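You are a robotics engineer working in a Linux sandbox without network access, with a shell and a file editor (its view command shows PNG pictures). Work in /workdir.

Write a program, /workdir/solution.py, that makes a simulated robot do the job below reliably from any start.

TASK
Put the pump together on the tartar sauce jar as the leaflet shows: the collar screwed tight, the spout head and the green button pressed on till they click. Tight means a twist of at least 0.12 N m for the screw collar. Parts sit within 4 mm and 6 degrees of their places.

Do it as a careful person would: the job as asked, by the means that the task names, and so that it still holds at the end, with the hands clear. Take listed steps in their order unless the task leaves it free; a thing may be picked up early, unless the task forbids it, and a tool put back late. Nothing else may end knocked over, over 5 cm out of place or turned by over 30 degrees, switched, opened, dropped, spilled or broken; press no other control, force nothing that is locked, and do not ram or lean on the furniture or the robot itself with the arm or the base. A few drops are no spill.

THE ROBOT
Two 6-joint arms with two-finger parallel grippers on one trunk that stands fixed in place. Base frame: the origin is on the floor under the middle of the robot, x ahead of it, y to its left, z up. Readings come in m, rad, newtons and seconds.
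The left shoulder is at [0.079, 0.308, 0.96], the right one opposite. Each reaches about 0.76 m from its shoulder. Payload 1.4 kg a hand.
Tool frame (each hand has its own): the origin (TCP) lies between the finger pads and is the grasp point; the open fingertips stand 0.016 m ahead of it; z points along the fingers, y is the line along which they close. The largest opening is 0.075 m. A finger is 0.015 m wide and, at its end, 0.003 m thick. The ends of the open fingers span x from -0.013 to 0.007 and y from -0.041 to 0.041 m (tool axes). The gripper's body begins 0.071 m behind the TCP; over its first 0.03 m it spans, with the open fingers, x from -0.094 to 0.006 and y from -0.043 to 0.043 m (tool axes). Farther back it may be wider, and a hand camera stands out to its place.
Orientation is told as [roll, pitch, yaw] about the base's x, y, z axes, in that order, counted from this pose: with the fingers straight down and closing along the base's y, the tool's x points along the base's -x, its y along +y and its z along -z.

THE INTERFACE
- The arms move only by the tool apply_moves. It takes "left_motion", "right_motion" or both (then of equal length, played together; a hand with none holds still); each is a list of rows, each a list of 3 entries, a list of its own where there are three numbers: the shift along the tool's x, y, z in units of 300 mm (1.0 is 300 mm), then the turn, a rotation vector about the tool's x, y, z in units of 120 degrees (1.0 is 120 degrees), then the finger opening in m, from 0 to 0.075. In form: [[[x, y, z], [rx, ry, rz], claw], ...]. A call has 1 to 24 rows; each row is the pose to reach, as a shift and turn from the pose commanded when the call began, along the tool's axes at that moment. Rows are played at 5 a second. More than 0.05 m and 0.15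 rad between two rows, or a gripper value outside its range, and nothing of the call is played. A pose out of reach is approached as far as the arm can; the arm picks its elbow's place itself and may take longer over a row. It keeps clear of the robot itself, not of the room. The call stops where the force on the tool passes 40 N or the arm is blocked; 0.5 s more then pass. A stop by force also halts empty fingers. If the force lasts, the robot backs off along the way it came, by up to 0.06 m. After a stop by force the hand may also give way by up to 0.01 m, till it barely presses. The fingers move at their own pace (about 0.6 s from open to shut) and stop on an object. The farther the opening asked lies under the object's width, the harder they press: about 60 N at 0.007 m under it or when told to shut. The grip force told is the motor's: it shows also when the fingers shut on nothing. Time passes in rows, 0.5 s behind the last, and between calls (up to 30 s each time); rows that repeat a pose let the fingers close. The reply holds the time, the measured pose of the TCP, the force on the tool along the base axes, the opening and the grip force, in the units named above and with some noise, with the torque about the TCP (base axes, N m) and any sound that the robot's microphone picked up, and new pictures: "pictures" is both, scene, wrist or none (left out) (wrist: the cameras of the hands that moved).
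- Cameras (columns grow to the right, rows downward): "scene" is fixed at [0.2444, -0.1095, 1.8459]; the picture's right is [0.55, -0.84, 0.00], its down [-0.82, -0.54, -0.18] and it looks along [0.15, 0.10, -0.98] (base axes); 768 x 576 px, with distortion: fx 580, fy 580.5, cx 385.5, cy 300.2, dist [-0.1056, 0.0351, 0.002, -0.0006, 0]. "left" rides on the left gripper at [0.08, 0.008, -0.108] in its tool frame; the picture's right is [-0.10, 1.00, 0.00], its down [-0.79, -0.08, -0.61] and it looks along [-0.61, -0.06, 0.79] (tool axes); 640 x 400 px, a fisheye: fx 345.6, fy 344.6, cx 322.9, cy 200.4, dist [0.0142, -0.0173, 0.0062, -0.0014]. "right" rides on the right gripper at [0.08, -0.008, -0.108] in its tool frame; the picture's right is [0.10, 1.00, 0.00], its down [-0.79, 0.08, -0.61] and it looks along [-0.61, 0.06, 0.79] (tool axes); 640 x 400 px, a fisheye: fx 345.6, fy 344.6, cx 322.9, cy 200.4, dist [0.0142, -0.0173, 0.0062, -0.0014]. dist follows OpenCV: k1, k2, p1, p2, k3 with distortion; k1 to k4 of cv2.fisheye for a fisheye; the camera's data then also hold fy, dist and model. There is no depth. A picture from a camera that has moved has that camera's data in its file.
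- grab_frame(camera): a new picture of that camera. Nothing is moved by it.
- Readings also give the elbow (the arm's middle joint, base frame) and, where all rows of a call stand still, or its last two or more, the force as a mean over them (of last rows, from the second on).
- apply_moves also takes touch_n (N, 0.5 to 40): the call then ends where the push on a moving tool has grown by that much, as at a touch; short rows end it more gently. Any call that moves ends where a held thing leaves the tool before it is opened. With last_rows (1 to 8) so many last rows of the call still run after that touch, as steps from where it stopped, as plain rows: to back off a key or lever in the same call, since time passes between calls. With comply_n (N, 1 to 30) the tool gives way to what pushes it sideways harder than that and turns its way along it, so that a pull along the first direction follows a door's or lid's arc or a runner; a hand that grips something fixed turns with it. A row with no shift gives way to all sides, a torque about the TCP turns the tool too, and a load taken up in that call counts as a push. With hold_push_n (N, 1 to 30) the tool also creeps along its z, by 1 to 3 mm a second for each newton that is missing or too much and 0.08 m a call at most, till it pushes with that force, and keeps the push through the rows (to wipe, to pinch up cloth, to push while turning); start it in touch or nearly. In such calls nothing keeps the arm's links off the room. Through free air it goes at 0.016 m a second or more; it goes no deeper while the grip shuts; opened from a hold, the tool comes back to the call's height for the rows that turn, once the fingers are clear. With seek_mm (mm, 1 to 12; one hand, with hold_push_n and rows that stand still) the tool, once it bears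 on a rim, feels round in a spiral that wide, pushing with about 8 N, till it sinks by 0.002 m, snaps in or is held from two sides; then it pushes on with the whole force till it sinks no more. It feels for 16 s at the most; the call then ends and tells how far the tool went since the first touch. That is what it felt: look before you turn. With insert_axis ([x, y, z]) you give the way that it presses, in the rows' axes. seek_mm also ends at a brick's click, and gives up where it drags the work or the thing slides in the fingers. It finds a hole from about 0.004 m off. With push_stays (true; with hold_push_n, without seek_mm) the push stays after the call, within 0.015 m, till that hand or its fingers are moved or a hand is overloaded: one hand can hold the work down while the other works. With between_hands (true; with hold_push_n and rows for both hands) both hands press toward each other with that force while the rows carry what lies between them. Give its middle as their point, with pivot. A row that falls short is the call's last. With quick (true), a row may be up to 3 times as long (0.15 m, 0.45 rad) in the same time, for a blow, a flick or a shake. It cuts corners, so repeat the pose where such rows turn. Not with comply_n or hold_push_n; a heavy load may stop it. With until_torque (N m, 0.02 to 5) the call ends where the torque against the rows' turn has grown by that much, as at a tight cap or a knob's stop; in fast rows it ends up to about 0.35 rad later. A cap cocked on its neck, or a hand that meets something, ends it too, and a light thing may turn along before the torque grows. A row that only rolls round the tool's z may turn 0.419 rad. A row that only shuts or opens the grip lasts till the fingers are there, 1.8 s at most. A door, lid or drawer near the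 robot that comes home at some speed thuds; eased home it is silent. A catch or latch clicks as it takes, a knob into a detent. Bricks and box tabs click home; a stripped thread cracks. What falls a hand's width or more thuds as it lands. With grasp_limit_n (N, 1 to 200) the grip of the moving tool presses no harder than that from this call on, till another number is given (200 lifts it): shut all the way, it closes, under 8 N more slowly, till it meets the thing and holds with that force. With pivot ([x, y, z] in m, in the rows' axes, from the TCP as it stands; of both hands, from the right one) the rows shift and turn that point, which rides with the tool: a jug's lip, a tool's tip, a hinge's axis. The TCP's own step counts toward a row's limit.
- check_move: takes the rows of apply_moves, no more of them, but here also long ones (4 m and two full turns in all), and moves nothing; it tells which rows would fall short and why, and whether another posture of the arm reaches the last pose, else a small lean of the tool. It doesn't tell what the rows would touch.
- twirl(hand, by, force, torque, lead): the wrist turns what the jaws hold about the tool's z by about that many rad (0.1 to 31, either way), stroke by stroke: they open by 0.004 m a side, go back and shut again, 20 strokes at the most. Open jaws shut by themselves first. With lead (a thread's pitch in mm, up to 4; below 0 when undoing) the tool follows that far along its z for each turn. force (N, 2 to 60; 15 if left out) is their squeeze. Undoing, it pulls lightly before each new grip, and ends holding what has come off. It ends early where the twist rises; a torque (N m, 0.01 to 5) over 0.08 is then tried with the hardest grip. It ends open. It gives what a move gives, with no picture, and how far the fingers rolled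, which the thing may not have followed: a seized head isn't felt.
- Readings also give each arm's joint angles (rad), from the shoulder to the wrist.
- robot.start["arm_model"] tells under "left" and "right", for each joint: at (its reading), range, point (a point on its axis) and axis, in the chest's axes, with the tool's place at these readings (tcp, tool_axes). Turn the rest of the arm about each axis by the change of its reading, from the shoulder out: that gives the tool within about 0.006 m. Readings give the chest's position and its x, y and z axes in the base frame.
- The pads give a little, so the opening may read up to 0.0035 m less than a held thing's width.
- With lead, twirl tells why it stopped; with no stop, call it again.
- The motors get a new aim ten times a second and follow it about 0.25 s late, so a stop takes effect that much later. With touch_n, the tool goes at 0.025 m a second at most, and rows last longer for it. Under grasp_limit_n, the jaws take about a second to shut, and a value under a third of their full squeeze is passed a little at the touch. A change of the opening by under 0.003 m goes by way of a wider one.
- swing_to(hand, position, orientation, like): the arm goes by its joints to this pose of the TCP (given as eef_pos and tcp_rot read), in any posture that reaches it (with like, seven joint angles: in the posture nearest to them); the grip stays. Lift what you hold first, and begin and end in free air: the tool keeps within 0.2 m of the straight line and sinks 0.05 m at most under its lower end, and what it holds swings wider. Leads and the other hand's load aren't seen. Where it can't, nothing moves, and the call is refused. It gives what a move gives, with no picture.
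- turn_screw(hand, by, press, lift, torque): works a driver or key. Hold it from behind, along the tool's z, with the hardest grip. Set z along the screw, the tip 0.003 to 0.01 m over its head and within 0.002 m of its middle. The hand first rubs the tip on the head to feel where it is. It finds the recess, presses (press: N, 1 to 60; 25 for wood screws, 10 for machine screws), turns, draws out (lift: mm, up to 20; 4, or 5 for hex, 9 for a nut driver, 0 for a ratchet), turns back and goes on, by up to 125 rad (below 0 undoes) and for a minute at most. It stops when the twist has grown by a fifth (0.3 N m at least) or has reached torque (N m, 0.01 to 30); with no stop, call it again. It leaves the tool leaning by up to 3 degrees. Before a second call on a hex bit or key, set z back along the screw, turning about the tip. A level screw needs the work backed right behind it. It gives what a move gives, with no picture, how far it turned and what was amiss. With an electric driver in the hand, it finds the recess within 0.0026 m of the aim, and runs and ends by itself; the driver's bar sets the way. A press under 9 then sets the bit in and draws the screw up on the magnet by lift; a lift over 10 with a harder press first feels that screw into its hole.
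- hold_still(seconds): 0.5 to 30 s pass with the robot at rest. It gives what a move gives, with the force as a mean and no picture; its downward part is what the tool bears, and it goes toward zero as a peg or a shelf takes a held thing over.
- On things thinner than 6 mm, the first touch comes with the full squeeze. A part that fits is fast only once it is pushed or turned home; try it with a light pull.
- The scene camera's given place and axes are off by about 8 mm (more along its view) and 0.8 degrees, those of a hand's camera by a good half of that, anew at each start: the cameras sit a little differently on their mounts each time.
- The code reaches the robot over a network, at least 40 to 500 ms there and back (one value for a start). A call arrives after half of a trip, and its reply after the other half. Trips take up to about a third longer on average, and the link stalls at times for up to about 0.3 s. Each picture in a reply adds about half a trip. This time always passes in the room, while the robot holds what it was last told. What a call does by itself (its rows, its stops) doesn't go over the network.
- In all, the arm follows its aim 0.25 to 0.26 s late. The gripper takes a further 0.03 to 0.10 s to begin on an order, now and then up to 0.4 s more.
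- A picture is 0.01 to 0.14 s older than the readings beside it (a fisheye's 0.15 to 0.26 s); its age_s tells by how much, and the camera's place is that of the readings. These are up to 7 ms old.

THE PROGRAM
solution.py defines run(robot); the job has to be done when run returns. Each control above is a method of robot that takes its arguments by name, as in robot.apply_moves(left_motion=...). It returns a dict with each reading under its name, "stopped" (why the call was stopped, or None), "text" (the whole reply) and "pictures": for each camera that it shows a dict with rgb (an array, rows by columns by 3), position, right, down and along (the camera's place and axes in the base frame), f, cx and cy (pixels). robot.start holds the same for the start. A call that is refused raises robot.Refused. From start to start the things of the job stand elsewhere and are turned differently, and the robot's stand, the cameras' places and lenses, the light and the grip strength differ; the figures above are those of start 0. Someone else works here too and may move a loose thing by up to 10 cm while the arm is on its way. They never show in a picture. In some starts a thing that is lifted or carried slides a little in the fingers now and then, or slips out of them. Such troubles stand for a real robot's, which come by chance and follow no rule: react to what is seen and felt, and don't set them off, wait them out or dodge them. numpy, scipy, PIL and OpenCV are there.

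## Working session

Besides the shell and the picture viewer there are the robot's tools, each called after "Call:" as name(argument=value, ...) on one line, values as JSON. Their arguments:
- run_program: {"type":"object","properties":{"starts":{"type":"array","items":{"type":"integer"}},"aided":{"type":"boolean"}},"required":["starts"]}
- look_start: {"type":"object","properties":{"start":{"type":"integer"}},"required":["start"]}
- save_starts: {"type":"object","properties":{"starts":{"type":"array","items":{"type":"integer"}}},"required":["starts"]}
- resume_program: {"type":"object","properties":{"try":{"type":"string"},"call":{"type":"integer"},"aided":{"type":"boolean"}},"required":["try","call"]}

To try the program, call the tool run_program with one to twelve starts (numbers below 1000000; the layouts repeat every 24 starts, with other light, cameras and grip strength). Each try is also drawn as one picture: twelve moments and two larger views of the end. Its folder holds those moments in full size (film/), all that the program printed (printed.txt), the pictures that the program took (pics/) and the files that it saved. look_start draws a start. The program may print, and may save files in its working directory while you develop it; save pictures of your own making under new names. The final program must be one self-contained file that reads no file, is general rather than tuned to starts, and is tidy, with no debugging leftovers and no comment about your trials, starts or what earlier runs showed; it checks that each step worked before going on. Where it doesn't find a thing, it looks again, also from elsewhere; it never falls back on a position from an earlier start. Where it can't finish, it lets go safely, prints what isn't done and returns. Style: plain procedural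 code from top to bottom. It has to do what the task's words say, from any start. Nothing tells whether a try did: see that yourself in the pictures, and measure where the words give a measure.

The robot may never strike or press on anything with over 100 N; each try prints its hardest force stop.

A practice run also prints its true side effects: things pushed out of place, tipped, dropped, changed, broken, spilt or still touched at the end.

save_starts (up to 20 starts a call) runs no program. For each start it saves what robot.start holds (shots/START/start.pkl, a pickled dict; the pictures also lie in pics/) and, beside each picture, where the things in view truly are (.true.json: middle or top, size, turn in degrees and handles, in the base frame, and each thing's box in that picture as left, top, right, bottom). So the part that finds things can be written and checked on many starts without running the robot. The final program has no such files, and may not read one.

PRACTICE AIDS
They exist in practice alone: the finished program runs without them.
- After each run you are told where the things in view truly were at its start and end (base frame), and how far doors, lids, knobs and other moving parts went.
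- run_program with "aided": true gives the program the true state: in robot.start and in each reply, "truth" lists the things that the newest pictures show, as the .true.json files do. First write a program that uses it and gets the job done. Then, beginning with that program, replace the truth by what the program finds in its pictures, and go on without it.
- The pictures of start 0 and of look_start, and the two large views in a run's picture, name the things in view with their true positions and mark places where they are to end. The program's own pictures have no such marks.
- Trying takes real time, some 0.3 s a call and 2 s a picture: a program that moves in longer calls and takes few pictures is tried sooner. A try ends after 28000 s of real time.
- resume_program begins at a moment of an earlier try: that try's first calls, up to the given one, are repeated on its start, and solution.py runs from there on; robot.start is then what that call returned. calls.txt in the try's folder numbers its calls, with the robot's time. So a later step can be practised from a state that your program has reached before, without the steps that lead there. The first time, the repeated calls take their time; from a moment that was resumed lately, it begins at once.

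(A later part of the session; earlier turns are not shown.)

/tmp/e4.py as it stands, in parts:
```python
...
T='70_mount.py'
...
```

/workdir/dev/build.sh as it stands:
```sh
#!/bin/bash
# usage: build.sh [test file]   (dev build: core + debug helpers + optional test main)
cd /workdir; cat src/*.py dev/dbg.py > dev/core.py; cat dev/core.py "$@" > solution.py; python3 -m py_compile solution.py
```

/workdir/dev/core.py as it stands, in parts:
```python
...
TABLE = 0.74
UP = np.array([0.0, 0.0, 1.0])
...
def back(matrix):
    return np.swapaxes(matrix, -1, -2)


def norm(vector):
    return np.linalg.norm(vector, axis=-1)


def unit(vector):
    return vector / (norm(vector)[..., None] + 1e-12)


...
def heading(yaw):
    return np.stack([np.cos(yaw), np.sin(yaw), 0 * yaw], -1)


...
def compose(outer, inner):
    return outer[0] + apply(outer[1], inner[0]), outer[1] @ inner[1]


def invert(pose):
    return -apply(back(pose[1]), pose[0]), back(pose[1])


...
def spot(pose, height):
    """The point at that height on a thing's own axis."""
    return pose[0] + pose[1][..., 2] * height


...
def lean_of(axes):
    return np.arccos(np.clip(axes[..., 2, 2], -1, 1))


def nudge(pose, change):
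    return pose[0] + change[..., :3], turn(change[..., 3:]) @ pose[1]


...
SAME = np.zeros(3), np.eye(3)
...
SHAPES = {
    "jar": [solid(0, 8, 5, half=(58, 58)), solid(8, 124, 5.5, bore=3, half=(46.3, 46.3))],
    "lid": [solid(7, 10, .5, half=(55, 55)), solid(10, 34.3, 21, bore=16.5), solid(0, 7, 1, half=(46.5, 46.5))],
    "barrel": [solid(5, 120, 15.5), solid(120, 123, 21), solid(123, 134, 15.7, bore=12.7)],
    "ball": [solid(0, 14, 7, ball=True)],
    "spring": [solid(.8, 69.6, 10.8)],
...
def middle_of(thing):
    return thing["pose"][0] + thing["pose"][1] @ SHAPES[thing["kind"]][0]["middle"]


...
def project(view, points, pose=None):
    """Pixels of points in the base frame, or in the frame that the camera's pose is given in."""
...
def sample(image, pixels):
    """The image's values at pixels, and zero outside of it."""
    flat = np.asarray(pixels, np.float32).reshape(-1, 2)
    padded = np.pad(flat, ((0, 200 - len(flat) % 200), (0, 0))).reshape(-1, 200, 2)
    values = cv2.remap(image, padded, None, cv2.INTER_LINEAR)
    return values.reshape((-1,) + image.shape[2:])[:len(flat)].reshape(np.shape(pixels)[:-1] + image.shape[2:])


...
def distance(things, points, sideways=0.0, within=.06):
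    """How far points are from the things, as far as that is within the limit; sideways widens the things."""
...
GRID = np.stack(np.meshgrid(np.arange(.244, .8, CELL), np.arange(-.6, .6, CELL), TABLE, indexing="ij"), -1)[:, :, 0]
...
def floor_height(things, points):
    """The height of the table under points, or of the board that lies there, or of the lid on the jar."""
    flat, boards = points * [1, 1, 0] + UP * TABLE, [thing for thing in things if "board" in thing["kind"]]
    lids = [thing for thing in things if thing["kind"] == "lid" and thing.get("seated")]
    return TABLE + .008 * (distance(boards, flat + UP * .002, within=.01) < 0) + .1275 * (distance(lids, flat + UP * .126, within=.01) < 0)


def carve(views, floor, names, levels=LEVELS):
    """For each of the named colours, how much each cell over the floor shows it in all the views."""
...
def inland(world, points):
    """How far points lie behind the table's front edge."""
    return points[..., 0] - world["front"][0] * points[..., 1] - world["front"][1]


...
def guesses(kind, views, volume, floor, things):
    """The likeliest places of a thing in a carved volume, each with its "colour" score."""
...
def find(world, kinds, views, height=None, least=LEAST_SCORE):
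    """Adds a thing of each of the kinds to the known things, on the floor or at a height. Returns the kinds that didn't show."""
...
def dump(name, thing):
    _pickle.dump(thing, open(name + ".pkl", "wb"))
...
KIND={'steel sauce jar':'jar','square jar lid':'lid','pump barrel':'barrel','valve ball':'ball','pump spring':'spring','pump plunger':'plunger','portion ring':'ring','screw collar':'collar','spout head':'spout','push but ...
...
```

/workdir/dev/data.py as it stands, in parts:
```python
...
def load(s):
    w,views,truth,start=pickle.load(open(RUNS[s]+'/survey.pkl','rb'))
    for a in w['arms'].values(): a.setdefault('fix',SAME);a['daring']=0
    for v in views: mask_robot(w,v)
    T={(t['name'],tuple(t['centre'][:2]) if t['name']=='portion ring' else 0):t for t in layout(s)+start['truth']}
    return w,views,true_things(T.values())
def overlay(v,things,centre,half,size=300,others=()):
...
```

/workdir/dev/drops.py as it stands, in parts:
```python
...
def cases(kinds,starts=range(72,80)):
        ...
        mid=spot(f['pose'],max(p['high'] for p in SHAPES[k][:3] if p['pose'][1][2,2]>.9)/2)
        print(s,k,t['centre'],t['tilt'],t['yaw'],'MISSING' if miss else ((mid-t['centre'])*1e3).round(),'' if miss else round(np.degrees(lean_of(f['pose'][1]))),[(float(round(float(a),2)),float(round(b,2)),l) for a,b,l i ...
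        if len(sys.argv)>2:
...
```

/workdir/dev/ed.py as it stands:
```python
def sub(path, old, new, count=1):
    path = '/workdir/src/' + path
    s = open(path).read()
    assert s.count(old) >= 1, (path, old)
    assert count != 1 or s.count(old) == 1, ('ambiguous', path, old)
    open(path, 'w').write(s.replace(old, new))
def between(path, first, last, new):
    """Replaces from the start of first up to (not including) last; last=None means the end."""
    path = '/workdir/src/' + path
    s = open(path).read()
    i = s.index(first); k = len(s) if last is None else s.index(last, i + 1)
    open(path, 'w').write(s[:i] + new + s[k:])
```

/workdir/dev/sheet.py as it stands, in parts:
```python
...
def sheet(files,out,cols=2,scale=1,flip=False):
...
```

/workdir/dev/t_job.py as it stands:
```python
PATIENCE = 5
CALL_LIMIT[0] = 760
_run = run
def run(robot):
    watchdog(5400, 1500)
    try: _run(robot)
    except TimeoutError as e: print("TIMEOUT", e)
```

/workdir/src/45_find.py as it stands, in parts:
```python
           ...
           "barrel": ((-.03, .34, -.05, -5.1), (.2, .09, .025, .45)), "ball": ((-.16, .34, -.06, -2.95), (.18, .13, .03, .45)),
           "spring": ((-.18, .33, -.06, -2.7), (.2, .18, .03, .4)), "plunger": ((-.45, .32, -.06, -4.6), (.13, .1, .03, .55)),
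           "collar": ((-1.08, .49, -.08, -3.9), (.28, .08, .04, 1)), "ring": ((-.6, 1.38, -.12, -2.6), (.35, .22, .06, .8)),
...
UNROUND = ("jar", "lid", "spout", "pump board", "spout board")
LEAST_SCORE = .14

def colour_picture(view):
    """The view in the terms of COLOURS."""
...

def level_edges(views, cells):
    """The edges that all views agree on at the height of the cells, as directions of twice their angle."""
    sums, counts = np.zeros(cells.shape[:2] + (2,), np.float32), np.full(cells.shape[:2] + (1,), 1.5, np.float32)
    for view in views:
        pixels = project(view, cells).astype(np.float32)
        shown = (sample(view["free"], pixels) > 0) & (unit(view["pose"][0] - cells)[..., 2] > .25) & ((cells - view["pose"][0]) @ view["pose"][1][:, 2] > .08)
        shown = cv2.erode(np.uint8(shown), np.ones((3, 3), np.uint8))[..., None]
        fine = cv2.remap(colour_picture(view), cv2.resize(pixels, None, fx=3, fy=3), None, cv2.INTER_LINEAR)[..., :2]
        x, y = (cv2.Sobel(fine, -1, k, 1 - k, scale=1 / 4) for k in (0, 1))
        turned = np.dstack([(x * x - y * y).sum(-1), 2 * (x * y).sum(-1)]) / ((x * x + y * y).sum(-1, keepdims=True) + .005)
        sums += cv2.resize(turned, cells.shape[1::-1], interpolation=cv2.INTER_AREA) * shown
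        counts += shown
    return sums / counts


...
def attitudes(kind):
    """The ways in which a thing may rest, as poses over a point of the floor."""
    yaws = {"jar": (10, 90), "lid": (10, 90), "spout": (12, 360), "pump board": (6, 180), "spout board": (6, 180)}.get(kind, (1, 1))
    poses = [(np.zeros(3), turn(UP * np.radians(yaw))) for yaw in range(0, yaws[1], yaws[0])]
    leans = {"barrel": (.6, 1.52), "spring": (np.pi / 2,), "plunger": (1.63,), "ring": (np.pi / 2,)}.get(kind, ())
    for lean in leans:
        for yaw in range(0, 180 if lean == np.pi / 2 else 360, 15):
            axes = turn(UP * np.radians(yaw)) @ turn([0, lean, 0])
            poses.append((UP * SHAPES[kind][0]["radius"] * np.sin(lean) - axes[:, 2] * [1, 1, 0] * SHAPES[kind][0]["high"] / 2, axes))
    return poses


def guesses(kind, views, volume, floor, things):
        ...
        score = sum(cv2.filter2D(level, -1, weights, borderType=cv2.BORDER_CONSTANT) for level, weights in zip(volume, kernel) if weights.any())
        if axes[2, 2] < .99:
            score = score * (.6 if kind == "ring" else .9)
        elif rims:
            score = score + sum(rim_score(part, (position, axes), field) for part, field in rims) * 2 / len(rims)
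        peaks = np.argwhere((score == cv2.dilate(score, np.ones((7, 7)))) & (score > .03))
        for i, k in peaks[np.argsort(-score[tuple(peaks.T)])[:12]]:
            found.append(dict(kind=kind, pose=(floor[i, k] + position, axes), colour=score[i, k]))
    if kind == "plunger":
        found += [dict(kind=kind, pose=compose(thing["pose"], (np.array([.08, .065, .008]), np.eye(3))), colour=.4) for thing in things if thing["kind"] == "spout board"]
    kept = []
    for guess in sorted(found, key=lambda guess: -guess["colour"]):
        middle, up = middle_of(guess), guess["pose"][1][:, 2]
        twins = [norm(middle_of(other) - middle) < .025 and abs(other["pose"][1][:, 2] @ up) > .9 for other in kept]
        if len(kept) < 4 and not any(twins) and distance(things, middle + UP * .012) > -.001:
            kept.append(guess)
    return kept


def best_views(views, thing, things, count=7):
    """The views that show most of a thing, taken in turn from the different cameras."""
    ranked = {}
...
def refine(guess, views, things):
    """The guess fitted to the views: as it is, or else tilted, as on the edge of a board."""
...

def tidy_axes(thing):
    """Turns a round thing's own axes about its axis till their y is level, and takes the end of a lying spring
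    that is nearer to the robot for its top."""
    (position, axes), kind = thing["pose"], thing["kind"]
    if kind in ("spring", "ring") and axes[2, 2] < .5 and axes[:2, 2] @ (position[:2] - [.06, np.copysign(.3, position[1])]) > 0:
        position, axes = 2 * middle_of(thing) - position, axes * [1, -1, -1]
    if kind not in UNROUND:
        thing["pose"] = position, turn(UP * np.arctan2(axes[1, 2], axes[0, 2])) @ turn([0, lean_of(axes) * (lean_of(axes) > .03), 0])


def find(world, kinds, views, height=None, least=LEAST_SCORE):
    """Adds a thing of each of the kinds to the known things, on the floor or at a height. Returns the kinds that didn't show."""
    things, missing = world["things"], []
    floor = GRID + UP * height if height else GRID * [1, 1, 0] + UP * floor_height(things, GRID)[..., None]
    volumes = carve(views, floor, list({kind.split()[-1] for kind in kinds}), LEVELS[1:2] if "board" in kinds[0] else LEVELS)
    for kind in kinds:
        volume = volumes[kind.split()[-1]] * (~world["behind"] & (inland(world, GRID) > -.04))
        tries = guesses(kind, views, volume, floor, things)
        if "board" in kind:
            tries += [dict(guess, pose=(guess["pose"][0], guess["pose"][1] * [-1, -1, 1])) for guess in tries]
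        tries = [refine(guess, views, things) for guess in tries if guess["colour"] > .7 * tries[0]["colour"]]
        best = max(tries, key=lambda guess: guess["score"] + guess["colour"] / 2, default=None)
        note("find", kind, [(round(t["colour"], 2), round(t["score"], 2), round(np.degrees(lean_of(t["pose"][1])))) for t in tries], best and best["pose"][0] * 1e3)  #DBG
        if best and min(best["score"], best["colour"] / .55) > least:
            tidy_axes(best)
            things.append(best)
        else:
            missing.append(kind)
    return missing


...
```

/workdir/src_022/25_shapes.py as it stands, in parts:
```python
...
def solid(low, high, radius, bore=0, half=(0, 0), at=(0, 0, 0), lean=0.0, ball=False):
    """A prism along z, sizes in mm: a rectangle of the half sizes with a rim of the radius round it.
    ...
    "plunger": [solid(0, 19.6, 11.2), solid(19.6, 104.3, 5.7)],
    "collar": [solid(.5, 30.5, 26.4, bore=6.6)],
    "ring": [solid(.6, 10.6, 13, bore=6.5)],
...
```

View /workdir/pics/s.png

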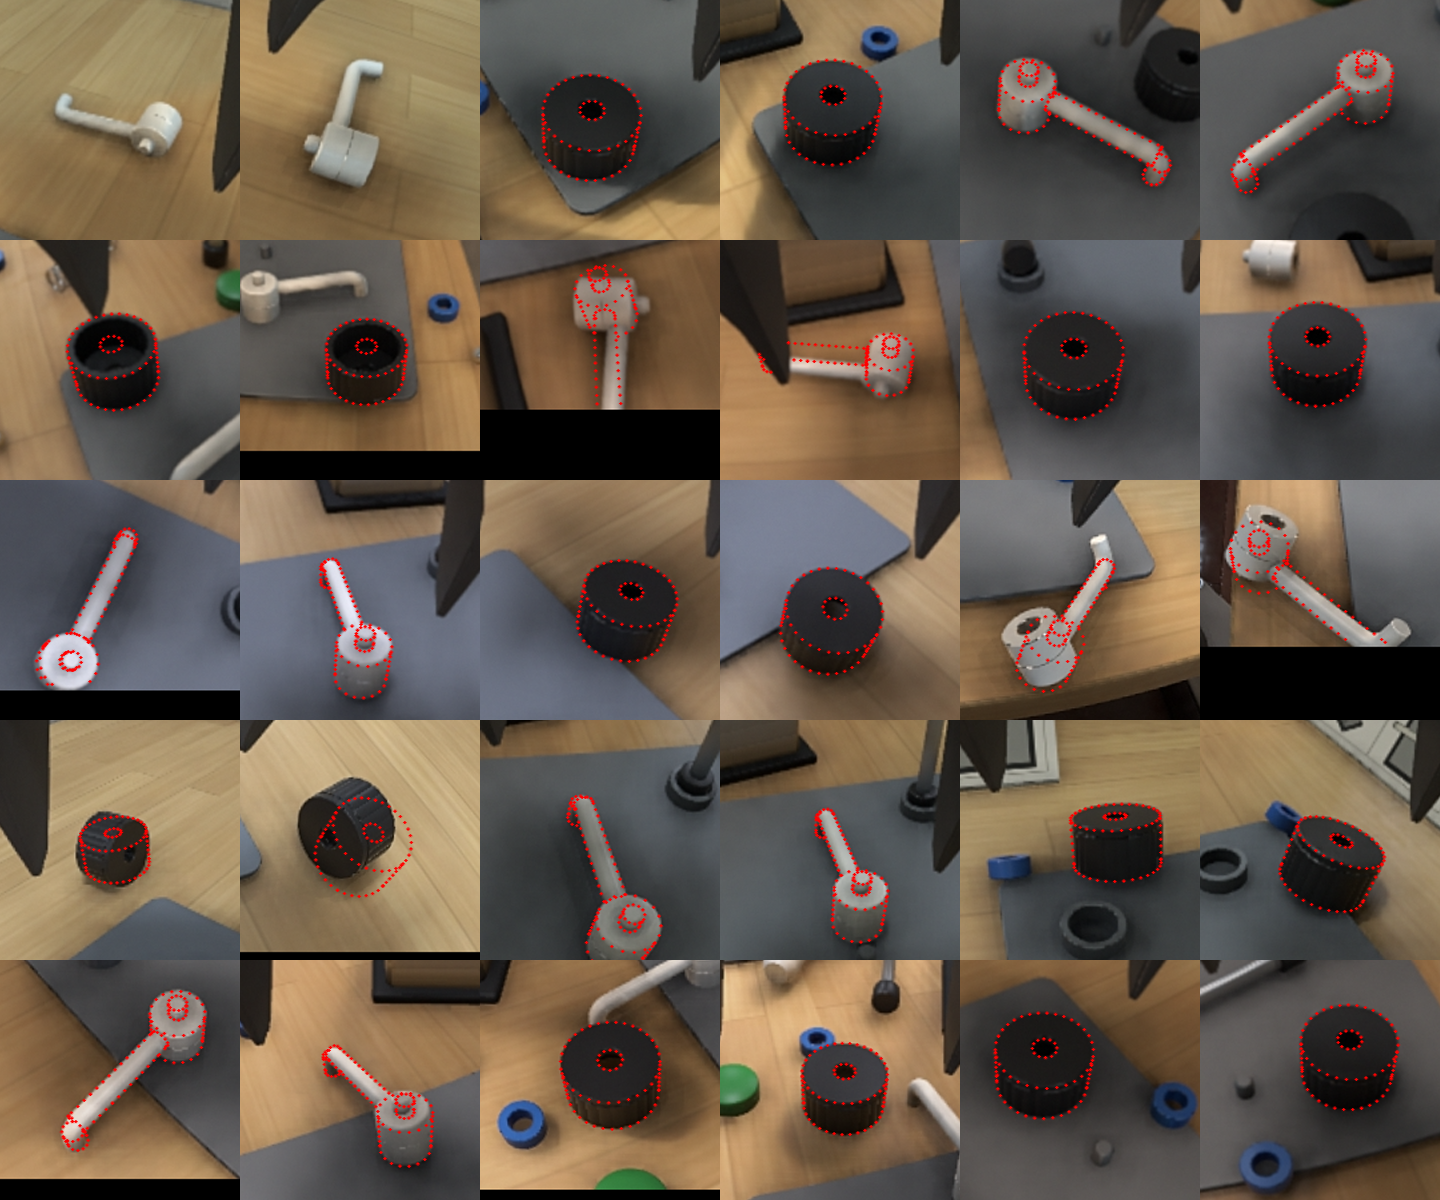

